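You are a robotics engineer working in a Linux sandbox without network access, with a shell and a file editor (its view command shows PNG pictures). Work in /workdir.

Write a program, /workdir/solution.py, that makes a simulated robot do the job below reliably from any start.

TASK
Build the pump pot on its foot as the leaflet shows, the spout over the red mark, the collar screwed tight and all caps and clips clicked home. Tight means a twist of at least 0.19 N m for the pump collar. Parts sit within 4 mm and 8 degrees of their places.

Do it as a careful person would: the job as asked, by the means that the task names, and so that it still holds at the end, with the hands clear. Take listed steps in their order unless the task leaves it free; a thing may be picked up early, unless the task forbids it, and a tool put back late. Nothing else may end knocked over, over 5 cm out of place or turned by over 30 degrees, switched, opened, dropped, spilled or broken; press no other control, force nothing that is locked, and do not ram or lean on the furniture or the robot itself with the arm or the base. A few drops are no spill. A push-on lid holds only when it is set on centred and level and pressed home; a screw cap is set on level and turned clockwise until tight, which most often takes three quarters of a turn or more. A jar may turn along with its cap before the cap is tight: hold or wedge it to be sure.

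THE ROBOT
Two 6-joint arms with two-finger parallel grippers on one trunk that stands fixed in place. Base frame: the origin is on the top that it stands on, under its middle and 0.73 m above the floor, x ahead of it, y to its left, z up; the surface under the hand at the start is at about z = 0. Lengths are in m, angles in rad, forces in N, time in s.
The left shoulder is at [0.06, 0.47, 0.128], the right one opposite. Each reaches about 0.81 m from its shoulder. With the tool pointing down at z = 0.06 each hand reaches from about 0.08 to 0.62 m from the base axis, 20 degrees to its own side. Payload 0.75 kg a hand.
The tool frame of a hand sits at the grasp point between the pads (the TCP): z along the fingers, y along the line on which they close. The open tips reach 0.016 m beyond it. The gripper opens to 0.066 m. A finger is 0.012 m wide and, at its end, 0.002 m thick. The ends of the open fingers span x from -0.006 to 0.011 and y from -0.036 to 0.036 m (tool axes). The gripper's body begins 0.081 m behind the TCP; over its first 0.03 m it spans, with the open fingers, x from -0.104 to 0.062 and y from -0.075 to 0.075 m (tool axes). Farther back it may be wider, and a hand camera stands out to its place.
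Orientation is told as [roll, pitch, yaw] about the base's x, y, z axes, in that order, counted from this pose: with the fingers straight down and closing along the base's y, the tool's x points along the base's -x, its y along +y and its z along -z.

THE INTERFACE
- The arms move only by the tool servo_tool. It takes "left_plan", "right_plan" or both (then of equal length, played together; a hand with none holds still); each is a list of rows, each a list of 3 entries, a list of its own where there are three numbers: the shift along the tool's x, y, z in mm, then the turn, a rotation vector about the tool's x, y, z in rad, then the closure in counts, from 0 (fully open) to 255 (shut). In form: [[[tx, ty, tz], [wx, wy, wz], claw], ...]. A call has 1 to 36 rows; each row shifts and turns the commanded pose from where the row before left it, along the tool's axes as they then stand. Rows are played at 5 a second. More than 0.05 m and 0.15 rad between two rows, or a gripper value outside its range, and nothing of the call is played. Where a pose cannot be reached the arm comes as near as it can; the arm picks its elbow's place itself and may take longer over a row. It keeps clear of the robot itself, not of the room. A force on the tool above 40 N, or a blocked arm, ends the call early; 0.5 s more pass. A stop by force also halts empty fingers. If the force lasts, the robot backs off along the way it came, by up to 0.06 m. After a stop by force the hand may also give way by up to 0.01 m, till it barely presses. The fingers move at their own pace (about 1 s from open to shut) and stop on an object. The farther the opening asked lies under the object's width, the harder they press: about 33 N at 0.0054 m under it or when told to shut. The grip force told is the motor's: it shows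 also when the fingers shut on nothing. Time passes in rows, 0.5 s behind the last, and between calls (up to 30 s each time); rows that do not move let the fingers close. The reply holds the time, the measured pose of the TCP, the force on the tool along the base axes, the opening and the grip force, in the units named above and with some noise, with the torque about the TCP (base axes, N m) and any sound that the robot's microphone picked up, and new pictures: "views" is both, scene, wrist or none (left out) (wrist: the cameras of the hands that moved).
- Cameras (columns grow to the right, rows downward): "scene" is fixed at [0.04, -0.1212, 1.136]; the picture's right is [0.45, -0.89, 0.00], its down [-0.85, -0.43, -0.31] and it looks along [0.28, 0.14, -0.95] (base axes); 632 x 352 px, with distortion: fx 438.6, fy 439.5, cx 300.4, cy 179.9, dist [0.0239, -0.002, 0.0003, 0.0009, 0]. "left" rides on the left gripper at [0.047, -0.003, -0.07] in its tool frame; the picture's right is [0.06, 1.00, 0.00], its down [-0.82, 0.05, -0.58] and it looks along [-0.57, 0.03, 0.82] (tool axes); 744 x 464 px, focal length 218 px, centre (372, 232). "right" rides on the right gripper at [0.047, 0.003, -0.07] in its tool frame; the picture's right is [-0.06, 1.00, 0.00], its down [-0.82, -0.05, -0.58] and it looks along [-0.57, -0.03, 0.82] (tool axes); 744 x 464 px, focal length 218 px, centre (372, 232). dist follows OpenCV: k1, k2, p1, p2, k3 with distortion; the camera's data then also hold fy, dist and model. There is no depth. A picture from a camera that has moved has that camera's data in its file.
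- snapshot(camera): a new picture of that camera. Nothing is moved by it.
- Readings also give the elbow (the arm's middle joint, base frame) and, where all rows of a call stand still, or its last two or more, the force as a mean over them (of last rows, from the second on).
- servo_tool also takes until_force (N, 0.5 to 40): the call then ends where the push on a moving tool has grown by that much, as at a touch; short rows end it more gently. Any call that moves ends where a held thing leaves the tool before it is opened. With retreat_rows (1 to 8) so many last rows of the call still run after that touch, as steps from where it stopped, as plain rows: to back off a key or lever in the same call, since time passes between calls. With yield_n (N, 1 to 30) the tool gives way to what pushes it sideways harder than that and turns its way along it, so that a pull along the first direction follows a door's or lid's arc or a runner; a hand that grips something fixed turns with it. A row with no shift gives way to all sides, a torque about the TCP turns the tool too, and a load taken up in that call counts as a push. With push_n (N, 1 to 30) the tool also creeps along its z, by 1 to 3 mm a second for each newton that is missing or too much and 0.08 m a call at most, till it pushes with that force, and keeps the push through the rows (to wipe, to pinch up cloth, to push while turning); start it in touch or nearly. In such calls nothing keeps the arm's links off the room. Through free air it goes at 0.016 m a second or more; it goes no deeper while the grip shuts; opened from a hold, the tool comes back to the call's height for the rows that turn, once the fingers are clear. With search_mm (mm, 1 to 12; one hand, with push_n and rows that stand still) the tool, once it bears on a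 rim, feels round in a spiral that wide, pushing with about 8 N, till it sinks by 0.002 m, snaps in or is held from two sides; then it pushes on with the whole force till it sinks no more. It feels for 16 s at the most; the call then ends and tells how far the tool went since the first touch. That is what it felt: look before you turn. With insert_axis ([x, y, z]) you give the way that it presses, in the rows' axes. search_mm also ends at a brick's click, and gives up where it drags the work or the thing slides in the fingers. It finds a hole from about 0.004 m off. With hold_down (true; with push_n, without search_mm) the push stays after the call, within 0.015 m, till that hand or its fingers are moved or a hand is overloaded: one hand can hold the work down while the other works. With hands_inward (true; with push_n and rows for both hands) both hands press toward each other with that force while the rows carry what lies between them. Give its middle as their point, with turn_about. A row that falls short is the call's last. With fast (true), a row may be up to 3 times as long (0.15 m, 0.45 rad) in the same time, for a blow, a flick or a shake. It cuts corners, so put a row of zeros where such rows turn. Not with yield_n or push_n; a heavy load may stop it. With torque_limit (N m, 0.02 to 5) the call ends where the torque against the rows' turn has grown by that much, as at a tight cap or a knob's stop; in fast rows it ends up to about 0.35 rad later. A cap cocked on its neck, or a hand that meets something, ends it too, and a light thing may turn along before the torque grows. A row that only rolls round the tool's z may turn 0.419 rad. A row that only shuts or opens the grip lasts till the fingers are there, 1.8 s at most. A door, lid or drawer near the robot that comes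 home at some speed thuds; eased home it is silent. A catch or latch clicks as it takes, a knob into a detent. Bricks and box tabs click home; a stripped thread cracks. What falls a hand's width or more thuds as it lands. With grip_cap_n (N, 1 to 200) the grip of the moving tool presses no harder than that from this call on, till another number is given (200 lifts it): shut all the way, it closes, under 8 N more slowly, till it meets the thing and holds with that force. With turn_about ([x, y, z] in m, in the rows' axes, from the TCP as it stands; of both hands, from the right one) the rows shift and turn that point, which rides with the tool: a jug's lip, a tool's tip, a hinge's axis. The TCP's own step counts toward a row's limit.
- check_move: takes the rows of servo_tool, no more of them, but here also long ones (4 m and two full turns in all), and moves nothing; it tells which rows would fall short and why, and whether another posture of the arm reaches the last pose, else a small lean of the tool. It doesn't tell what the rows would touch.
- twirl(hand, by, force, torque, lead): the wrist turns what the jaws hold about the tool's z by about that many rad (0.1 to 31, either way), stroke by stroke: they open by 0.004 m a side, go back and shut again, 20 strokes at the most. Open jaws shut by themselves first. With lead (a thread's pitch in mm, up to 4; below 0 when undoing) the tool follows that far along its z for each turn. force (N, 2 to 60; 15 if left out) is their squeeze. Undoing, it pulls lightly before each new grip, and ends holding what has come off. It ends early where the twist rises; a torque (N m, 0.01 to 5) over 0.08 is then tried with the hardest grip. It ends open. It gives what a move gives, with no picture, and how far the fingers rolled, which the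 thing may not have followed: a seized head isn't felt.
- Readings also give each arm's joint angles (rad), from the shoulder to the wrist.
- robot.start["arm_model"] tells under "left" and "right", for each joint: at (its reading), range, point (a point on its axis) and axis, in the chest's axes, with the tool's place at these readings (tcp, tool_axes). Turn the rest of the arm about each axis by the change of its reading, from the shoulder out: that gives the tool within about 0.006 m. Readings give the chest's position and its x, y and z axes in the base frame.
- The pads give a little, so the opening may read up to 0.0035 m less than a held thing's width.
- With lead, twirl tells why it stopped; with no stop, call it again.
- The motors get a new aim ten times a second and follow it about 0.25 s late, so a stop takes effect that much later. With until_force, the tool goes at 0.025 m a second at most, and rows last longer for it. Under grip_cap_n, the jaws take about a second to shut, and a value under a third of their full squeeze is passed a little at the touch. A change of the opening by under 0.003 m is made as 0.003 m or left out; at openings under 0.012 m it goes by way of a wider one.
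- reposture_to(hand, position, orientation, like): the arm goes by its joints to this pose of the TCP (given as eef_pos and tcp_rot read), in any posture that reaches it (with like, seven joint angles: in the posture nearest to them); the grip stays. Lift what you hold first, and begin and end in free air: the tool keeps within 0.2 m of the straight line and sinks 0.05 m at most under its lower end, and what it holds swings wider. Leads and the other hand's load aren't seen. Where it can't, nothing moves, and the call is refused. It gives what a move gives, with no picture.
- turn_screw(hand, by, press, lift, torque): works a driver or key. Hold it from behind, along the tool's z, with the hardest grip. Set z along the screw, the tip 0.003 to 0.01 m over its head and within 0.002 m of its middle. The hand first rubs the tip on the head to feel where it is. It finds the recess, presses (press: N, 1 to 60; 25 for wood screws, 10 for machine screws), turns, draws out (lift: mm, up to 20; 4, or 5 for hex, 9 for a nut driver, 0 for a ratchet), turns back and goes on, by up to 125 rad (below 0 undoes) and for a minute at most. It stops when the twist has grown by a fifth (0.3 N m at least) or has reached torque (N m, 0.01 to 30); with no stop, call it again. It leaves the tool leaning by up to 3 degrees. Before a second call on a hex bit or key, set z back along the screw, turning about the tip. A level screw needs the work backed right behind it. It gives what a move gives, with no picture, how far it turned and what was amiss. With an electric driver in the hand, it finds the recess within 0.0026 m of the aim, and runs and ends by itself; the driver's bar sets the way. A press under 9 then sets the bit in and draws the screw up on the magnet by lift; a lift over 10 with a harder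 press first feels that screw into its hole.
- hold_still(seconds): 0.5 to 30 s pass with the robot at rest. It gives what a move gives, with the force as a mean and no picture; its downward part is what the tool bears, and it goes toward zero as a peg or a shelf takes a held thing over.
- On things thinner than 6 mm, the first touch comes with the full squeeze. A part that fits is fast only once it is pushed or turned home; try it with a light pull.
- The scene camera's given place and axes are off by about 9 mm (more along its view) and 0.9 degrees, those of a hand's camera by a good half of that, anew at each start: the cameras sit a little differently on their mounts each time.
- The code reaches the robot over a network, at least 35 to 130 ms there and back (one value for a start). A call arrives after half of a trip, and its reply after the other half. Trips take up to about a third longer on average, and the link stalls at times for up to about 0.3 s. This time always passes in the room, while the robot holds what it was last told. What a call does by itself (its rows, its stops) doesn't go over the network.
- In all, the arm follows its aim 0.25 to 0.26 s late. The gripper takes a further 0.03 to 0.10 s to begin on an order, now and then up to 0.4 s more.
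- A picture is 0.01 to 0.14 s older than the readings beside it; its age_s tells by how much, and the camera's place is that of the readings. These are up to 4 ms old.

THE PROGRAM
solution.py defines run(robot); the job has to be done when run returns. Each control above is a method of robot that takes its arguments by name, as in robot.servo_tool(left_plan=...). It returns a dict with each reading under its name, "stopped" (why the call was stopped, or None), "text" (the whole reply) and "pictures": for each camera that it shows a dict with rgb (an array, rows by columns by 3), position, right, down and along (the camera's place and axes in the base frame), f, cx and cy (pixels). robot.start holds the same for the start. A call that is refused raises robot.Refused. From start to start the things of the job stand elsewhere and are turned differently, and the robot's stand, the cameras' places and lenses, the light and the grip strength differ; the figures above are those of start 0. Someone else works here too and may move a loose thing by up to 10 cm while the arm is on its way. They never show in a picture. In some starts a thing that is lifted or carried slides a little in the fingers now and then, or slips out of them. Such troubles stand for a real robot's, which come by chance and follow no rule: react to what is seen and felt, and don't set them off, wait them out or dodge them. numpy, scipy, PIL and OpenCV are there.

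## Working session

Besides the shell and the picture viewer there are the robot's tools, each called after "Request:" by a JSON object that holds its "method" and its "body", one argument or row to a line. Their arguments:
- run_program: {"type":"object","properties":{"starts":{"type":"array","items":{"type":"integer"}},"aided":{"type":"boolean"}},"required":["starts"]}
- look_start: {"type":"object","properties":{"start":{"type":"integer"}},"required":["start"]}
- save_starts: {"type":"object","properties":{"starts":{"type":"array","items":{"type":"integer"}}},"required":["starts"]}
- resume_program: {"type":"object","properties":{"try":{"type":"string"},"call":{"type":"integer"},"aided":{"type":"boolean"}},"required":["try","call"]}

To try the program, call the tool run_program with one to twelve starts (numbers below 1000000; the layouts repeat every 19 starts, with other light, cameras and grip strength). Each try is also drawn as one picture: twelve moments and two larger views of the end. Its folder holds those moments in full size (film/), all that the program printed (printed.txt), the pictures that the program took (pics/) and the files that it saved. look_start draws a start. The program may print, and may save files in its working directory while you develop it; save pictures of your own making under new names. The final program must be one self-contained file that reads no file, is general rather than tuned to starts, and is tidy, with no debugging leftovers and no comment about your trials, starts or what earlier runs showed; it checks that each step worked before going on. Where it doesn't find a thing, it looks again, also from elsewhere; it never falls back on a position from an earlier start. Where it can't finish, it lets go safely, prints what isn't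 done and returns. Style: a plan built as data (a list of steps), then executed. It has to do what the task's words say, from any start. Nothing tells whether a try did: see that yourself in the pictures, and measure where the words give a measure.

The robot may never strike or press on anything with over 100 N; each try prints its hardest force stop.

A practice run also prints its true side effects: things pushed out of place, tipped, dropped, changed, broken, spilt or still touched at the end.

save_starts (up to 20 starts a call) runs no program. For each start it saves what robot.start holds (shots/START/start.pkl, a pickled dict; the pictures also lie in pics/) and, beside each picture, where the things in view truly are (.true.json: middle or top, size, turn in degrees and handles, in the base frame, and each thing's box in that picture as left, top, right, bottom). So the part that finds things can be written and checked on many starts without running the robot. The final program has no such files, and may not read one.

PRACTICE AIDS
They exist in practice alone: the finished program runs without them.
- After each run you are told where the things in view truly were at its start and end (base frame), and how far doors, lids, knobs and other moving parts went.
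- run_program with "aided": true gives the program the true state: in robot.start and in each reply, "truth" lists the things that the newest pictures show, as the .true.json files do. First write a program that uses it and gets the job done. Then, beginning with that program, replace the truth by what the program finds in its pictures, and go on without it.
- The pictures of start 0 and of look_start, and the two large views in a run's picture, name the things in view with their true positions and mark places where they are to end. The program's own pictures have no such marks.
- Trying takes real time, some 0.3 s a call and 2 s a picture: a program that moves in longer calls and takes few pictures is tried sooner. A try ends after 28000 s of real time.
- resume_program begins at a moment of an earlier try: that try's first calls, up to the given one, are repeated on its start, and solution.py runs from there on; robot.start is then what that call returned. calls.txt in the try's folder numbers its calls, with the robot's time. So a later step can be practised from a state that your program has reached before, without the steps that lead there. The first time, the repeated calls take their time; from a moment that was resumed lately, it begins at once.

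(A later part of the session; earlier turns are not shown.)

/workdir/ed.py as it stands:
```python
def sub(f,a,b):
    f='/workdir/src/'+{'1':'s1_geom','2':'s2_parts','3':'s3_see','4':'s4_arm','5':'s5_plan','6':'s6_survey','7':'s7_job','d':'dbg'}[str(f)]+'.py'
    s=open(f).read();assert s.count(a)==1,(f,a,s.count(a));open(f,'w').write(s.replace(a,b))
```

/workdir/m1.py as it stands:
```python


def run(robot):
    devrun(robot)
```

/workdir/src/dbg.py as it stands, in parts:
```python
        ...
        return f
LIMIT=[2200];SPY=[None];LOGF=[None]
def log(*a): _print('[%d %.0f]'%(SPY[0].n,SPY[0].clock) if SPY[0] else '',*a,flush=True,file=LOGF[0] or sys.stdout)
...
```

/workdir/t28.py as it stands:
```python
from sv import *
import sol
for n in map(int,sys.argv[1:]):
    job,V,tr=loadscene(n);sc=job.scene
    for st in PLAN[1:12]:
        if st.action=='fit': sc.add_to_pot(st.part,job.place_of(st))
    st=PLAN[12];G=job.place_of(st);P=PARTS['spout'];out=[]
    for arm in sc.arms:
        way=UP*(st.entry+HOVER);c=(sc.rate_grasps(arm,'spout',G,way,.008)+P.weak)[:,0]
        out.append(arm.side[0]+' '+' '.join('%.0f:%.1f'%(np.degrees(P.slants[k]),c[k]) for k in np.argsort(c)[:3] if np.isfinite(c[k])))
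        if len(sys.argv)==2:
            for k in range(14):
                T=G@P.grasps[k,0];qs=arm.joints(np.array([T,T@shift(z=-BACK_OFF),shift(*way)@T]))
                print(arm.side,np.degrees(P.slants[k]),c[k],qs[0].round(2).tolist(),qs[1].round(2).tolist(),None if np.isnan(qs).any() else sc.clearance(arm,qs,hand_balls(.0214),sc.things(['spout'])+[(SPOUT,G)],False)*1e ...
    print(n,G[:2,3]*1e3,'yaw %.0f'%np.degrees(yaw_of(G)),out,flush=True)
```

```bash
cd /workdir; export OMP_NUM_THREADS=1; python - <<'E'
from ed import sub
sub(2,"for side in (-1, 1) for pitch in range(-45, 46, 15)]","for side in (-1, 1) for pitch in (-45, -30, -18, -12, -6, 0, 6, 12, 18, 30, 45)]")
E
cat src/s[0-9]*.py src/dbg.py > sol.py; sed -i 's/range(14)/range(22)/' t28.py; python t28.py 17 | grep right | cut -c1-130; python t28.py 7 15 17; grep -h "fit sight shoulder" runs/035_start36/log.txt | head -3 | cut -c1-200;  grep "^17 \|^15 \|^7 " v/all.txt | grep -i foot | head
```

```text
right -45.0 inf [1.2, 0.24, 1.57, -0.75, 1.02, 1.42] [1.28, 0.15, 1.56, -0.73, 1.14, 1.4] [-14.3   4.7  -6. ]
right -29.999999999999996 inf [1.11, 0.3, 1.37, -0.42, 1.18, 1.12] [1.16, 0.24, 1.3, -0.41, 1.32, 1.11] [-9.9  3.6  1.7]
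right -18.0 inf [1.04, 0.39, 1.18, -0.21, 1.37, 0.96] [1.07, 0.36, 1.04, -0.21, 1.53, 0.95] [-3.5  6.4  7.2]
right -12.000000000000002 1.8984503279836829 [1.01, 0.45, 1.07, -0.12, 1.48, 0.91] [1.02, 0.45, 0.88, -0.12, 1.66, 0.89] [ 0.7 10.
right -6.000000000000001 1.818276798358913 [0.97, 0.52, 0.94, -0.04, 1.6, 0.87] [0.98, 0.56, 0.68, -0.04, 1.82, 0.86] [ 4.1 14.8 1
right 0.0 inf [0.94, 0.6, 0.8, 0.04, 1.73, 0.84] [nan, nan, nan, nan, nan, nan] None
right 6.000000000000001 inf [0.91, 0.7, 0.62, 0.11, 1.88, 0.83] [nan, nan, nan, nan, nan, nan] None
right 12.000000000000002 inf [nan, nan, nan, nan, nan, nan] [nan, nan, nan, nan, nan, nan] None
right 18.0 inf [nan, nan, nan, nan, nan, nan] [nan, nan, nan, nan, nan, nan] None
right 29.999999999999996 inf [nan, nan, nan, nan, nan, nan] [nan, nan, nan, nan, nan, nan] None
right 45.0 inf [nan, nan, nan, nan, nan, nan] [nan, nan, nan, nan, nan, nan] None
right -45.0 inf [nan, nan, nan, nan, nan, nan] [nan, nan, nan, nan, nan, nan] None
right -29.999999999999996 inf [nan, nan, nan, nan, nan, nan] [nan, nan, nan, nan, nan, nan] None
right -18.0 inf [nan, nan, nan, nan, nan, nan] [nan, nan, nan, nan, nan, nan] None
right -12.000000000000002 inf [0.89, 0.81, 0.43, 0.2, 2.04, -2.29] [nan, nan, nan, nan, nan, nan] None
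right -6.000000000000001 inf [0.92, 0.67, 0.68, 0.11, 1.86, -2.3] [nan, nan, nan, nan, nan, nan] None
right 0.0 9.419337067354203 [0.95, 0.57, 0.84, 0.04, 1.71, -2.29] [0.95, 0.7, 0.42, 0.04, 2.01, -2.29] [ 4.1 19.5 10.2]
right 6.000000000000001 2.900130309067763 [0.98, 0.5, 0.98, -0.04, 1.58, -2.27] [0.99, 0.53, 0.73, -0.04, 1.8, -2.28] [ 0.2 14.8  
right 12.000000000000002 inf [1.01, 0.43, 1.1, -0.12, 1.46, -2.22] [1.03, 0.43, 0.92, -0.12, 1.65, -2.24] [-4.1 10.3  6.5]
right 18.0 inf [1.05, 0.38, 1.2, -0.21, 1.35, -2.17] [1.08, 0.35, 1.07, -0.21, 1.52, -2.18] [-8.   6.3  4.5]
right 29.999999999999996 inf [1.12, 0.29, 1.39, -0.42, 1.17, -2.0] [1.17, 0.23, 1.33, -0.42, 1.31, -2.01] [-12.6   3.6  -1.5]
right 45.0 inf [1.2, 0.23, 1.59, -0.76, 1.01, -1.71] [1.29, 0.15, 1.58, -0.74, 1.14, -1.72] [-12.7   2.8  -9.1]
7 [391.5 183.9] yaw 77 ['l -6:0.7 0:0.7 6:0.9', 'r ']
15 [327.9 -47.7] yaw 90 ['l ', 'r -6:1.2 -12:1.8 0:2.0']
17 [362.2 -47.8] yaw 100 ['l ', 'r -6:1.8 -12:1.9 6:2.9']
[570 800] fit sight shoulder hand m0.60 c0.80 n925 moved [-0.   0.2  0.2]° [-0.4  0.1  0.5]mm mid [309.4 -58.2 228.6] tilt 1.1 true [311. -58. 229.] 1 100.0
[570 800] fit sight shoulder hand m0.60 c0.80 n924 moved [-0.   0.3  0.1]° [-0.5  0.1  0.7]mm mid [309.4 -58.2 228.4] tilt 1.2 true [311. -58. 229.] 1 100.0
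[577 808] fit sight shoulder hand m0.63 c0.80 n922 moved [0.  0.  0.1]° [-0.1 -0.   0.2]mm mid [308.9 -58.5 208.1] tilt 0.4 true [310. -59. 208.] 0 101.0
```

```bash
cd /workdir; sed -i 's/^LIMIT=\[2200\]/LIMIT=[2300]/' src/dbg.py; ./mk m1.py; python -c "import solution"
```

```text
(no output)
```

Request:
{"method": "run_program", "body": {
  "starts": [20,23,24,27,31,33,37,32,36,38,53,45],
  "aided": true
}}

```text
start 20: the program ran to its end; ended at 1701 s after 1327 calls; force stops 0; side effects: none; picture: runs/036_start20/film.png
truly, at the start (base frame, m): turntable foot middle [0.312, 0.067, 0.016], turned -81.0 degrees; ball ring middle [0.159, 0.042, 0.004], turned 76.0 degrees; bottom pan middle [0.146, 0.313, 0.014], turned 157.0 degrees; liner seat middle [0.18, 0.169, 0.012], turned -67.0 degrees; wide glass liner middle [0.363, 0.23, 0.067], turned 179.0 degrees; trim band middle [0.22, 0.516, 0.008], turned 157.0 degrees; neck seal middle [0.166, -0.097, 0.004], turned -69.0 degrees; riser tube middle [0.48, -0.088, 0.017], turned -19.0 degrees; pump bellows middle [0.413, -0.241, 0.014], turned 139.0 degrees; pump spring middle [0.368, -0.056, 0.014], turned 47.0 degrees; push plate middle [0.32, -0.232, 0.014], turned -126.0 degrees; pivot cap middle [0.287, 0.368, 0.008], turned -79.0 degrees; steel jacket middle [0.409, 0.377, 0.054], turned 125.0 degrees; pot shoulder middle [0.229, -0.375, 0.041], turned 137.0 degrees; pouring spout middle [0.07, -0.072, 0.007], turned 136.0 degrees; pump collar middle [0.253, -0.111, 0.011], turned -91.0 degrees
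truly, at the end (base frame, m): turntable foot middle [0.312, 0.067, 0.016], turned -81.0 degrees; bottom pan middle [0.318, 0.068, 0.03], turned 89.0 degrees; trim band middle [0.319, 0.068, 0.052], turned -166.0 degrees; steel jacket middle [0.318, 0.068, 0.085], turned -125.0 degrees; pot shoulder middle [0.318, 0.068, 0.181], turned -81.0 degrees; pouring spout middle [0.261, 0.059, 0.174], turned -82.0 degrees; pump collar middle [0.318, 0.068, 0.223], turned -82.0 degrees; press cap middle [0.318, 0.068, 0.243], turned 42.0 degrees; carrying handle middle [0.318, 0.068, 0.228], turned -81.0 degrees; cracked liner middle [0.368, -0.63, 0.069], turned -90.0 degrees; bottom cup middle [0.308, -0.77, 0.155], turned -90.0 degrees; lidless vacuum jug middle [0.398, 0.767, 0.121], turned -172.0 degrees; one-cup jug middle [0.308, -0.791, 0.072], turned -90.0 degrees; leaflet middle [0.567, -0.82, 0.243], turned -90.0 degrees; taped badge box middle [0.673, -0.42, 0.035], turned -96.0 degrees; taped gasket set box middle [0.678, 0.52, 0.035], turned -87.0 degrees
fit bottom pan: the bottom pan is not where it was
BUILT owed 0

start 23: the program ran to its end; ended at 1113 s after 804 calls; force stops 1, the hardest at 44 N; side effects: none; picture: runs/036_start23/film.png
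truly, at the start (base frame, m): turntable foot middle [0.306, 0.064, 0.016], turned -171.0 degrees; ball ring middle [0.27, 0.192, 0.004], turned -87.0 degrees; bottom pan middle [0.096, 0.285, 0.014], turned -43.0 degrees; liner seat middle [0.493, 0.198, 0.012], turned -4.0 degrees; wide glass liner middle [0.469, 0.305, 0.067], turned 161.0 degrees; trim band middle [0.28, 0.495, 0.008], turned -92.0 degrees; neck seal middle [0.525, -0.314, 0.004], turned -39.0 degrees; riser tube middle [0.52, -0.195, 0.015], turned 101.0 degrees; pump bellows middle [0.365, -0.227, 0.014], turned -162.0 degrees; pump spring middle [0.278, -0.293, 0.014], turned -44.0 degrees; push plate middle [0.421, -0.412, 0.014], turned -93.0 degrees; pivot cap middle [0.302, 0.303, 0.008], turned 48.0 degrees; steel jacket middle [0.46, 0.48, 0.054], turned -97.0 degrees; pot shoulder middle [0.301, -0.105, 0.041], turned -94.0 degrees; pouring spout middle [0.36, 0.225, 0.007], turned 112.0 degrees; pump collar middle [0.22, -0.223, 0.011], turned -78.0 degrees
truly, at the end (base frame, m): turntable foot middle [0.307, 0.063, 0.016], turned -172.0 degrees; bottom pan middle [0.307, 0.057, 0.03], turned 53.0 degrees; wide glass liner middle [0.307, 0.057, 0.105], turned 123.0 degrees; trim band middle [0.307, 0.057, 0.052], turned -57.0 degrees; riser tube middle [0.52, -0.198, 0.014], turned 101.0 degrees; pump bellows middle [0.365, -0.227, 0.014], turned -162.0 degrees; pump spring middle [0.278, -0.293, 0.014], turned -44.0 degrees; push plate middle [0.421, -0.412, 0.014], turned -93.0 degrees; steel jacket middle [0.307, 0.057, 0.085], turned 55.0 degrees; pot shoulder middle [0.307, 0.057, 0.181], turned 95.0 degrees; pouring spout middle [0.36, 0.225, 0.007], turned 112.0 degrees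; pump collar middle [0.22, -0.223, 0.011], turned -78.0 degrees; press cap middle [0.329, -0.41, 0.007], turned 62.0 degrees; carrying handle middle [0.49, 0.055, 0.072], turned -73.0 degrees; cracked liner middle [0.368, -0.63, 0.069], turned -90.0 degrees; bottom cup middle [0.308, -0.77, 0.155], turned -90.0 degrees
fit shoulder: the left hand is empty
fit riser tube: the fingers do not get round the riser tube
fit riser tube: the right arm was stopped: stopped in row 1 (right hand): the force on the tool passed its limit at 44 N (the readings are from after the stop); the commanded pose is now the measured one
fit riser tube: the fingers do not get round the riser tube
fit riser tube: the right arm did not get where it was sent
fit riser tube: the fingers do not get round the riser tube
GAVE UP 11 fit riser tube

start 24: the program ran to its end; ended at 1100 s after 796 calls; force stops 0; side effects: none; picture: runs/036_start24/film.png
truly, at the start (base frame, m): turntable foot middle [0.309, 0.025, 0.016], turned -92.0 degrees; ball ring middle [0.22, 0.17, 0.004], turned 3.0 degrees; bottom pan middle [0.169, 0.311, 0.014], turned 89.0 degrees; liner seat middle [0.4, 0.352, 0.012], turned -81.0 degrees; wide glass liner middle [0.421, 0.222, 0.067], turned 96.0 degrees; trim band middle [0.234, 0.492, 0.008], turned -71.0 degrees; neck seal middle [0.149, 0.064, 0.004], turned -104.0 degrees; riser tube middle [0.118, -0.217, 0.015], turned 143.0 degrees; pump bellows middle [0.237, -0.371, 0.014], turned 59.0 degrees; pump spring middle [0.319, -0.3, 0.014], turned 126.0 degrees; push plate middle [0.132, -0.088, 0.014], turned -39.0 degrees; pivot cap middle [0.362, -0.087, 0.008], turned -172.0 degrees; steel jacket middle [0.506, 0.464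, 0.054], turned 4.0 degrees; pot shoulder middle [0.242, -0.197, 0.041], turned -89.0 degrees; pouring spout middle [0.553, -0.21, 0.007], turned -149.0 degrees; pump collar middle [0.401, -0.472, 0.011], turned -65.0 degrees
truly, at the end (base frame, m): turntable foot middle [0.298, 0.056, 0.016], turned -89.0 degrees; bottom pan middle [0.304, 0.057, 0.03], turned -1.0 degrees; wide glass liner middle [0.305, 0.056, 0.105], turned 68.0 degrees; trim band middle [0.315, 0.046, 0.146], turned 16.0 degrees; neck seal middle [0.149, 0.064, 0.004], turned -104.0 degrees; riser tube middle [0.118, -0.217, 0.015], turned 143.0 degrees; pump bellows middle [0.237, -0.371, 0.014], turned 59.0 degrees; pump spring middle [0.319, -0.3, 0.014], turned 126.0 degrees; push plate middle [0.132, -0.088, 0.014], turned -39.0 degrees; steel jacket middle [0.304, 0.057, 0.085], turned 119.0 degrees; pot shoulder middle [0.242, -0.197, 0.041], turned -89.0 degrees; pouring spout middle [0.553, -0.21, 0.007], turned -149.0 degrees; pump collar middle [0.401, -0.472, 0.011], turned -65.0 degrees; press cap middle [0.446, -0.252, 0.007], turned -105.0 degrees; carrying handle middle [0.435, 0.069, 0.072], turned -91.0 degrees; cracked liner middle [0.368, -0.63, 0.069], turned -90.0 degrees
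fit trim band: the trim band does not sit in its place
fit trim band: the trim band is nowhere to be seen
fit trim band: the trim band is nowhere to be seen
fit trim band: the trim band is nowhere to be seen
fit trim band: the trim band is nowhere to be seen
GAVE UP 8 fit trim band

start 27: the program ran to its end; ended at 2238 s after 1799 calls; force stops 0; side effects: none; picture: runs/036_start27/film.png
truly, at the start (base frame, m): turntable foot middle [0.349, -0.029, 0.016], turned -1.0 degrees; ball ring middle [0.204, 0.101, 0.004], turned -93.0 degrees; bottom pan middle [0.221, 0.222, 0.014], turned -98.0 degrees; liner seat middle [0.4, 0.093, 0.012], turned -89.0 degrees; wide glass liner middle [0.439, 0.211, 0.067], turned -81.0 degrees; trim band middle [0.247, 0.42, 0.008], turned -77.0 degrees; neck seal middle [0.128, 0.01, 0.004], turned -81.0 degrees; riser tube middle [0.472, -0.215, 0.014], turned 108.0 degrees; pump bellows middle [0.587, -0.343, 0.014], turned -119.0 degrees; pump spring middle [0.548, -0.482, 0.014], turned 163.0 degrees; push plate middle [0.208, -0.077, 0.014], turned -45.0 degrees; pivot cap middle [0.243, 0.008, 0.008], turned 139.0 degrees; steel jacket middle [0.442, 0.367, 0.054], turned -170.0 degrees; pot shoulder middle [0.126, -0.256, 0.041], turned -3.0 degrees; pouring spout middle [0.261, -0.406, 0.007], turned -144.0 degrees; pump collar middle [0.306, -0.289, 0.011], turned 57.0 degrees
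truly, at the end (base frame, m): turntable foot middle [0.352, -0.032, 0.016], turned -1.0 degrees; bottom pan middle [0.352, -0.025, 0.03], turned 172.0 degrees; trim band middle [0.353, -0.026, 0.052], turned 74.0 degrees; steel jacket middle [0.352, -0.025, 0.085], turned 103.0 degrees; pot shoulder middle [0.352, -0.025, 0.181], turned 0.0 degrees; pouring spout middle [0.352, -0.082, 0.174], turned 0.0 degrees; pump collar middle [0.352, -0.025, 0.223], turned -155.0 degrees; press cap middle [0.352, -0.025, 0.243], turned -107.0 degrees; carrying handle middle [0.352, -0.025, 0.228], turned -180.0 degrees; lidless vacuum jug middle [0.398, 0.667, 0.121], turned -172.0 degrees; cracked liner middle [0.368, -0.73, 0.069], turned -90.0 degrees; screw-in jug base middle [0.166, 0.66, 0.014], turned 120.0 degrees; taped badge box middle [0.673, -0.52, 0.035], turned -96.0 degrees; tube stand middle [0.455, -0.17, 0.035], turned 97.0 degrees; bottom cup middle [0.308, -0.87, 0.155], turned -90.0 degrees; taped gasket set box middle [0.678, 0.42, 0.035], turned -87.0 degrees
fit trim band: the trim band does not sit in its place
fit collar: the collar does not sit right in the hand
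fit handle: the handle has shifted in the hand
BUILT owed 0

start 31: the program ran to its end; ended at 1612 s after 1387 calls; force stops 0; side effects: none; picture: runs/036_start31/film.png
truly, at the start (base frame, m): turntable foot middle [0.331, 0.076, 0.016], turned -174.0 degrees; ball ring middle [0.29, 0.2, 0.004], turned 106.0 degrees; bottom pan middle [0.196, 0.317, 0.014], turned -176.0 degrees; liner seat middle [0.404, 0.2, 0.012], turned -104.0 degrees; wide glass liner middle [0.447, 0.304, 0.067], turned 84.0 degrees; trim band middle [0.282, 0.488, 0.008], turned -139.0 degrees; neck seal middle [0.334, -0.104, 0.004], turned 91.0 degrees; riser tube middle [0.344, -0.023, 0.014], turned -79.0 degrees; pump bellows middle [0.08, -0.28, 0.014], turned 173.0 degrees; pump spring middle [0.182, -0.038, 0.014], turned 1.0 degrees; push plate middle [0.53, -0.207, 0.014], turned 37.0 degrees; pivot cap middle [0.136, 0.058, 0.008], turned -149.0 degrees; steel jacket middle [0.461, 0.478, 0.054], turned 83.0 degrees; pot shoulder middle [0.3, -0.23, 0.041], turned -165.0 degrees; pouring spout middle [0.202, 0.135, 0.007], turned 88.0 degrees; pump collar middle [0.431, -0.244, 0.011], turned -98.0 degrees
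truly, at the end (base frame, m): turntable foot middle [0.332, 0.077, 0.016], turned -173.0 degrees; bottom pan middle [0.333, 0.072, 0.03], turned 85.0 degrees; trim band middle [0.332, 0.072, 0.052], turned 49.0 degrees; steel jacket middle [0.333, 0.072, 0.085], turned 55.0 degrees; pot shoulder middle [0.333, 0.072, 0.181], turned -174.0 degrees; pouring spout middle [0.327, 0.128, 0.174], turned -174.0 degrees; pump collar middle [0.333, 0.072, 0.223], turned -15.0 degrees; press cap middle [0.333, 0.072, 0.243], turned -119.0 degrees; carrying handle middle [0.333, 0.072, 0.228], turned 7.0 degrees; cracked liner middle [0.368, -0.63, 0.069], turned -90.0 degrees; bottom cup middle [0.308, -0.77, 0.155], turned -90.0 degrees; lidless vacuum jug middle [0.398, 0.767, 0.121], turned -172.0 degrees; one-cup jug middle [0.308, -0.791, 0.072], turned -90.0 degrees; taped badge box middle [0.673, -0.42, 0.035], turned -96.0 degrees; leaflet middle [0.567, -0.82, 0.243], turned -90.0 degrees; taped gasket set box middle [0.678, 0.52, 0.035], turned -87.0 degrees
BUILT owed 0

start 33: the program ran to its end; ended at 1352 s after 1052 calls; force stops 0; side effects: none; picture: runs/036_start33/film.png
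truly, at the start (base frame, m): turntable foot middle [0.324, 0.069, 0.016], turned -83.0 degrees; ball ring middle [0.095, 0.191, 0.004], turned 130.0 degrees; bottom pan middle [0.286, 0.313, 0.014], turned -90.0 degrees; liner seat middle [0.284, 0.195, 0.012], turned -35.0 degrees; wide glass liner middle [0.47, 0.298, 0.067], turned -85.0 degrees; trim band middle [0.262, 0.502, 0.008], turned -25.0 degrees; neck seal middle [0.134, -0.018, 0.004], turned -55.0 degrees; riser tube middle [0.489, -0.055, 0.014], turned 111.0 degrees; pump bellows middle [0.318, -0.418, 0.014], turned 86.0 degrees; pump spring middle [0.324, -0.362, 0.014], turned -156.0 degrees; push plate middle [0.561, -0.209, 0.014], turned 11.0 degrees; pivot cap middle [0.214, 0.093, 0.008], turned 38.0 degrees; steel jacket middle [0.505, 0.469, 0.054], turned 156.0 degrees; pot shoulder middle [0.136, -0.186, 0.041], turned 1.0 degrees; pouring spout middle [0.418, -0.063, 0.01], turned -87.0 degrees; pump collar middle [0.396, -0.195, 0.011], turned -78.0 degrees
truly, at the end (base frame, m): turntable foot middle [0.327, 0.068, 0.016], turned -84.0 degrees; bottom pan middle [0.333, 0.069, 0.03], turned -175.0 degrees; trim band middle [0.334, 0.069, 0.052], turned 163.0 degrees; riser tube middle [0.332, 0.069, 0.119], turned 68.0 degrees; pump bellows middle [0.318, -0.418, 0.014], turned 86.0 degrees; pump spring middle [0.324, -0.362, 0.014], turned -156.0 degrees; push plate middle [0.561, -0.209, 0.014], turned 11.0 degrees; steel jacket middle [0.333, 0.069, 0.085], turned -25.0 degrees; pot shoulder middle [0.333, 0.069, 0.181], turned -82.0 degrees; pouring spout middle [0.206, 0.131, 0.007], turned -60.0 degrees; pump collar middle [0.396, -0.195, 0.011], turned -78.0 degrees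; press cap middle [0.352, -0.095, 0.007], turned 8.0 degrees; carrying handle middle [0.473, 0.101, 0.072], turned -102.0 degrees; cracked liner middle [0.368, -0.63, 0.069], turned -90.0 degrees; bottom cup middle [0.308, -0.77, 0.155], turned -90.0 degrees; lidless vacuum jug middle [0.398, 0.767, 0.121], turned -172.0 degrees
fit spout: something near the spout has been moved
fit spout: the spout is not where it was
fit spout: the spout does not go into its place
fit spout: the left arm did not get where it was sent
fit spout: the left arm cannot go that way
GAVE UP 12 fit spout

start 37: the program ran to its end; ended at 1823 s after 1394 calls; force stops 0; side effects: none; picture: runs/036_start37/film.png
truly, at the start (base frame, m): turntable foot middle [0.294, -0.033, 0.016], turned -102.0 degrees; ball ring middle [0.143, 0.182, 0.004], turned 4.0 degrees; bottom pan middle [0.469, 0.099, 0.014], turned -179.0 degrees; liner seat middle [0.324, 0.118, 0.012], turned 42.0 degrees; wide glass liner middle [0.453, 0.222, 0.067], turned -91.0 degrees; trim band middle [0.222, 0.419, 0.008], turned 143.0 degrees; neck seal middle [0.137, -0.07, 0.004], turned -117.0 degrees; riser tube middle [0.216, -0.231, 0.015], turned -56.0 degrees; pump bellows middle [0.215, -0.409, 0.014], turned -85.0 degrees; pump spring middle [0.407, -0.419, 0.014], turned 135.0 degrees; push plate middle [0.52, -0.403, 0.014], turned -147.0 degrees; pivot cap middle [0.323, -0.202, 0.008], turned -106.0 degrees; steel jacket middle [0.451, 0.393, 0.054], turned -122.0 degrees; pot shoulder middle [0.082, -0.279, 0.041], turned 66.0 degrees; pouring spout middle [0.366, -0.285, 0.007], turned -38.0 degrees; pump collar middle [0.285, -0.522, 0.011], turned -70.0 degrees
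truly, at the end (base frame, m): turntable foot middle [0.296, -0.035, 0.016], turned -102.0 degrees; bottom pan middle [0.302, -0.037, 0.03], turned 150.0 degrees; trim band middle [0.302, -0.036, 0.052], turned -109.0 degrees; riser tube middle [0.302, -0.036, 0.119], turned 96.0 degrees; steel jacket middle [0.302, -0.037, 0.085], turned 156.0 degrees; pot shoulder middle [0.302, -0.036, 0.181], turned -104.0 degrees; pouring spout middle [0.247, -0.023, 0.174], turned -103.0 degrees; pump collar middle [0.302, -0.036, 0.223], turned -145.0 degrees; press cap middle [0.302, -0.036, 0.243], turned -106.0 degrees; carrying handle middle [0.302, -0.036, 0.228], turned -105.0 degrees; lidless vacuum jug middle [0.398, 0.667, 0.121], turned -172.0 degrees; cracked liner middle [0.368, -0.73, 0.069], turned -90.0 degrees; screw-in jug base middle [0.166, 0.66, 0.014], turned 120.0 degrees; taped badge box middle [0.673, -0.52, 0.035], turned -96.0 degrees; tube stand middle [0.448, -0.175, 0.035], turned 90.0 degrees; bottom cup middle [0.308, -0.87, 0.155], turned -90.0 degrees
BUILT owed 0

start 32: the program ran to its end; ended at 1398 s after 1069 calls; force stops 0; side effects: none; picture: runs/036_start32/film.png
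truly, at the start (base frame, m): turntable foot middle [0.248, -0.066, 0.016], turned -68.0 degrees; ball ring middle [0.304, 0.241, 0.004], turned 172.0 degrees; bottom pan middle [0.272, 0.105, 0.014], turned -77.0 degrees; liner seat middle [0.457, 0.118, 0.012], turned 154.0 degrees; wide glass liner middle [0.432, 0.247, 0.067], turned -90.0 degrees; trim band middle [0.345, 0.422, 0.008], turned 90.0 degrees; neck seal middle [0.315, -0.426, 0.004], turned 29.0 degrees; riser tube middle [0.412, -0.297, 0.015], turned 22.0 degrees; pump bellows middle [0.1, -0.178, 0.014], turned 174.0 degrees; pump spring middle [0.176, -0.229, 0.014], turned -39.0 degrees; push plate middle [0.399, -0.551, 0.014], turned 69.0 degrees; pivot cap middle [0.194, 0.221, 0.008], turned 39.0 degrees; steel jacket middle [0.543, 0.416, 0.054], turned 23.0 degrees; pot shoulder middle [0.287, -0.28, 0.041], turned -95.0 degrees; pouring spout middle [0.19, -0.44, 0.007], turned -119.0 degrees; pump collar middle [0.493, -0.534, 0.011], turned 82.0 degrees
truly, at the end (base frame, m): turntable foot middle [0.241, -0.038, 0.016], turned -62.0 degrees; ball ring middle [0.246, -0.034, 0.012], turned 92.0 degrees; bottom pan middle [0.051, -0.198, 0.059], turned -114.0 degrees; trim band middle [0.078, -0.211, 0.059], turned -118.0 degrees; riser tube middle [0.328, 0.013, 0.014], turned -127.0 degrees; pump bellows middle [-0.015, -0.339, 0.014], turned 169.0 degrees; push plate middle [0.399, -0.551, 0.014], turned 69.0 degrees; steel jacket middle [0.105, -0.227, 0.059], turned -118.0 degrees; pot shoulder middle [0.189, -0.273, 0.058], turned -116.0 degrees; pouring spout middle [0.131, 0.013, 0.01], turned -144.0 degrees; pump collar middle [0.493, -0.534, 0.011], turned 82.0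 degrees; press cap middle [0.532, -0.361, 0.007], turned -85.0 degrees; carrying handle middle [0.478, -0.038, 0.072], turned -96.0 degrees; lidless vacuum jug middle [0.398, 0.667, 0.121], turned -172.0 degrees; cracked liner middle [0.368, -0.73, 0.069], turned -90.0 degrees; screw-in jug base middle [0.166, 0.66, 0.014], turned 120.0 degrees
fit spout: something near the spout has been moved
fit spout: the spout is not where it was
fit spout: the pot is not where it was
fit spout: the foot is nowhere to be seen
fit spout: the foot is nowhere to be seen
GAVE UP 12 fit spout

start 36: the program ran to its end; ended at 1177 s after 822 calls; force stops 0; side effects: none; picture: runs/036_start36/film.png
truly, at the start (base frame, m): turntable foot middle [0.315, -0.057, 0.016], turned 100.0 degrees; ball ring middle [0.159, 0.035, 0.004], turned 73.0 degrees; bottom pan middle [0.214, 0.293, 0.014], turned -81.0 degrees; liner seat middle [0.171, 0.127, 0.012], turned -143.0 degrees; wide glass liner middle [0.452, 0.263, 0.067], turned 88.0 degrees; trim band middle [0.307, 0.465, 0.008], turned -102.0 degrees; neck seal middle [0.175, -0.17, 0.004], turned 40.0 degrees; riser tube middle [0.507, -0.206, 0.015], turned -107.0 degrees; pump bellows middle [0.538, -0.293, 0.014], turned -62.0 degrees; pump spring middle [0.395, -0.197, 0.014], turned 63.0 degrees; push plate middle [0.148, -0.046, 0.014], turned 90.0 degrees; pivot cap middle [0.207, 0.389, 0.008], turned -11.0 degrees; steel jacket middle [0.47, 0.482, 0.054], turned 172.0 degrees; pot shoulder middle [0.311, -0.407, 0.041], turned -80.0 degrees; pouring spout middle [0.442, 0.179, 0.007], turned -160.0 degrees; pump collar middle [0.06, -0.33, 0.011], turned -161.0 degrees
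truly, at the end (base frame, m): turntable foot middle [0.319, -0.077, 0.016], turned 82.0 degrees; bottom pan middle [0.313, -0.076, 0.03], turned 122.0 degrees; wide glass liner middle [0.314, -0.076, 0.107], turned -69.0 degrees; trim band middle [0.313, -0.076, 0.052], turned 22.0 degrees; neck seal middle [0.322, -0.069, 0.171], turned -29.0 degrees; riser tube middle [0.507, -0.206, 0.015], turned -107.0 degrees; pump bellows middle [0.538, -0.293, 0.014], turned -62.0 degrees; pump spring middle [0.395, -0.197, 0.014], turned 63.0 degrees; push plate middle [0.148, -0.046, 0.014], turned 90.0 degrees; steel jacket middle [0.313, -0.076, 0.085], turned 50.0 degrees; pot shoulder middle [0.311, -0.407, 0.041], turned -80.0 degrees; pouring spout middle [0.442, 0.179, 0.007], turned -160.0 degrees; pump collar middle [0.06, -0.33, 0.011], turned -161.0 degrees; press cap middle [0.392, -0.294, 0.007], turned 103.0 degrees; carrying handle middle [0.46, 0.048, 0.072], turned -69.0 degrees; cracked liner middle [0.368, -0.63, 0.069], turned -90.0 degrees
fit neck seal: the neck seal does not sit in its place
fit neck seal: the neck seal does not sit in its place
fit neck seal: the neck seal is nowhere to be seen
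fit neck seal: the neck seal is nowhere to be seen
fit neck seal: the neck seal is nowhere to be seen
GAVE UP 9 fit neck seal

start 38: the program ran to its end; ended at 1833 s after 1539 calls; force stops 0; side effects: none; picture: runs/036_start38/film.png
truly, at the start (base frame, m): turntable foot middle [0.263, 0.023, 0.016], turned -89.0 degrees; ball ring middle [0.125, 0.324, 0.004], turned 134.0 degrees; bottom pan middle [0.254, 0.353, 0.014], turned -90.0 degrees; liner seat middle [0.114, 0.044, 0.012], turned -155.0 degrees; wide glass liner middle [0.387, 0.287, 0.067], turned -78.0 degrees; trim band middle [0.219, 0.516, 0.008], turned -18.0 degrees; neck seal middle [0.149, -0.074, 0.004], turned -174.0 degrees; riser tube middle [0.458, -0.214, 0.015], turned 38.0 degrees; pump bellows middle [0.277, -0.085, 0.014], turned 172.0 degrees; pump spring middle [0.312, -0.395, 0.014], turned -89.0 degrees; push plate middle [0.153, -0.173, 0.014], turned -179.0 degrees; pivot cap middle [0.288, 0.161, 0.008], turned 64.0 degrees; steel jacket middle [0.4, 0.467, 0.054], turned -97.0 degrees; pot shoulder middle [0.255, -0.194, 0.041], turned -88.0 degrees; pouring spout middle [0.269, 0.231, 0.007], turned -138.0 degrees; pump collar middle [0.262, -0.328, 0.011], turned -74.0 degrees
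truly, at the end (base frame, m): turntable foot middle [0.26, 0.023, 0.016], turned -88.0 degrees; bottom pan middle [0.267, 0.022, 0.03], turned 152.0 degrees; trim band middle [0.267, 0.022, 0.052], turned 165.0 degrees; steel jacket middle [0.267, 0.022, 0.085], turned -173.0 degrees; pot shoulder middle [0.267, 0.022, 0.181], turned -88.0 degrees; pouring spout middle [0.21, 0.021, 0.174], turned -88.0 degrees; pump collar middle [0.267, 0.022, 0.223], turned 169.0 degrees; press cap middle [0.267, 0.022, 0.243], turned 5.0 degrees; carrying handle middle [0.267, 0.022, 0.228], turned -88.0 degrees; cracked liner middle [0.318, -0.63, 0.069], turned -90.0 degrees; bottom cup middle [0.258, -0.77, 0.155], turned -90.0 degrees; lidless vacuum jug middle [0.348, 0.767, 0.121], turned -172.0 degrees; one-cup jug middle [0.258, -0.791, 0.072], turned -90.0 degrees; taped gasket set box middle [0.628, 0.52, 0.035], turned -87.0 degrees; taped badge box middle [0.623, -0.42, 0.035], turned -96.0 degrees; taped rivet box middle [0.633, 0.37, 0.035], turned -94.0 degrees
BUILT owed 0

start 53: the program ran to its end; ended at 2263 s after 1750 calls; force stops 0; side effects: none; picture: runs/036_start53/film.png
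truly, at the start (base frame, m): turntable foot middle [0.278, -0.044, 0.016], turned 90.0 degrees; ball ring middle [0.27, 0.104, 0.004], turned -156.0 degrees; bottom pan middle [0.289, 0.235, 0.014], turned -89.0 degrees; liner seat middle [0.12, 0.241, 0.012], turned -122.0 degrees; wide glass liner middle [0.433, 0.215, 0.067], turned -2.0 degrees; trim band middle [0.256, 0.39, 0.008], turned 85.0 degrees; neck seal middle [0.134, -0.049, 0.004], turned 46.0 degrees; riser tube middle [0.388, 0.09, 0.015], turned 75.0 degrees; pump bellows middle [0.22, -0.391, 0.014], turned 96.0 degrees; pump spring middle [0.295, -0.367, 0.014], turned -126.0 degrees; push plate middle [0.205, -0.303, 0.014], turned 54.0 degrees; pivot cap middle [0.366, -0.146, 0.008], turned -11.0 degrees; steel jacket middle [0.463, 0.348, 0.054], turned -108.0 degrees; pot shoulder middle [0.331, -0.262, 0.041], turned -94.0 degrees; pouring spout middle [0.13, -0.361, 0.007], turned -16.0 degrees; pump collar middle [0.485, -0.267, 0.011], turned 0.0 degrees
truly, at the end (base frame, m): turntable foot middle [0.276, -0.042, 0.016], turned 90.0 degrees; bottom pan middle [0.269, -0.041, 0.03], turned 165.0 degrees; trim band middle [0.268, -0.041, 0.052], turned -174.0 degrees; steel jacket middle [0.269, -0.041, 0.085], turned -172.0 degrees; pot shoulder middle [0.269, -0.041, 0.181], turned 89.0 degrees; pouring spout middle [0.326, -0.042, 0.174], turned 89.0 degrees; pump collar middle [0.269, -0.041, 0.223], turned 133.0 degrees; press cap middle [0.269, -0.041, 0.243], turned -120.0 degrees; carrying handle middle [0.269, -0.041, 0.228], turned -91.0 degrees; cracked liner middle [0.368, -0.73, 0.069], turned -90.0 degrees; bottom cup middle [0.308, -0.87, 0.155], turned -90.0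 degrees; taped badge box middle [0.673, -0.52, 0.035], turned -96.0 degrees; tube stand middle [0.448, -0.175, 0.035], turned 90.0 degrees; taped gasket set box middle [0.678, 0.42, 0.035], turned -87.0 degrees; taped washer box middle [0.683, -0.37, 0.035], turned -88.0 degrees
fit spring: the spring is not where it was
fit handle: the handle does not go into its place
BUILT owed 0

start 45: the program ran to its end; ended at 1068 s after 756 calls; force stops 0; side effects: none; picture: runs/036_start45/film.png
truly, at the start (base frame, m): turntable foot middle [0.344, 0.195, 0.016], turned 76.0 degrees; ball ring middle [0.161, 0.215, 0.004], turned 123.0 degrees; bottom pan middle [0.292, 0.386, 0.014], turned 93.0 degrees; liner seat middle [0.477, 0.298, 0.012], turned -1.0 degrees; wide glass liner middle [0.455, 0.433, 0.067], turned 147.0 degrees; trim band middle [0.139, 0.631, 0.008], turned 74.0 degrees; neck seal middle [0.132, -0.281, 0.004], turned -40.0 degrees; riser tube middle [0.38, -0.143, 0.015], turned -170.0 degrees; pump bellows middle [0.355, -0.21, 0.014], turned 141.0 degrees; pump spring middle [0.482, -0.183, 0.014], turned -43.0 degrees; push plate middle [0.449, -0.062, 0.014], turned -29.0 degrees; pivot cap middle [0.092, 0.181, 0.008], turned -143.0 degrees; steel jacket middle [0.488, 0.577, 0.054], turned -104.0 degrees; pot shoulder middle [0.178, -0.037, 0.041], turned -160.0 degrees; pouring spout middle [0.186, 0.082, 0.007], turned -79.0 degrees; pump collar middle [0.317, -0.337, 0.011], turned 75.0 degrees
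truly, at the end (base frame, m): turntable foot middle [0.344, 0.195, 0.016], turned 76.0 degrees; bottom pan middle [0.338, 0.197, 0.03], turned 21.0 degrees; wide glass liner middle [0.337, 0.197, 0.107], turned 100.0 degrees; trim band middle [0.337, 0.197, 0.052], turned -118.0 degrees; neck seal middle [0.331, 0.208, 0.171], turned 45.0 degrees; riser tube middle [0.38, -0.143, 0.015], turned -170.0 degrees; pump bellows middle [0.355, -0.21, 0.014], turned 141.0 degrees; pump spring middle [0.482, -0.183, 0.014], turned -43.0 degrees; push plate middle [0.449, -0.062, 0.014], turned -29.0 degrees; steel jacket middle [0.338, 0.197, 0.085], turned 168.0 degrees; pot shoulder middle [0.178, -0.037, 0.041], turned -160.0 degrees; pouring spout middle [0.186, 0.082, 0.007], turned -79.0 degrees; pump collar middle [0.317, -0.337, 0.011], turned 75.0 degrees; press cap middle [0.562, -0.201, 0.007], turned -154.0 degrees; carrying handle middle [0.461, 0.185, 0.072], turned -88.0 degrees; cracked liner middle [0.368, -0.53, 0.069], turned -90.0 degrees
fit neck seal: the neck seal does not sit in its place
fit neck seal: the neck seal does not sit in its place
fit neck seal: the neck seal is nowhere to be seen
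fit neck seal: the neck seal is nowhere to be seen
fit neck seal: the neck seal is nowhere to be seen
GAVE UP 9 fit neck seal
```

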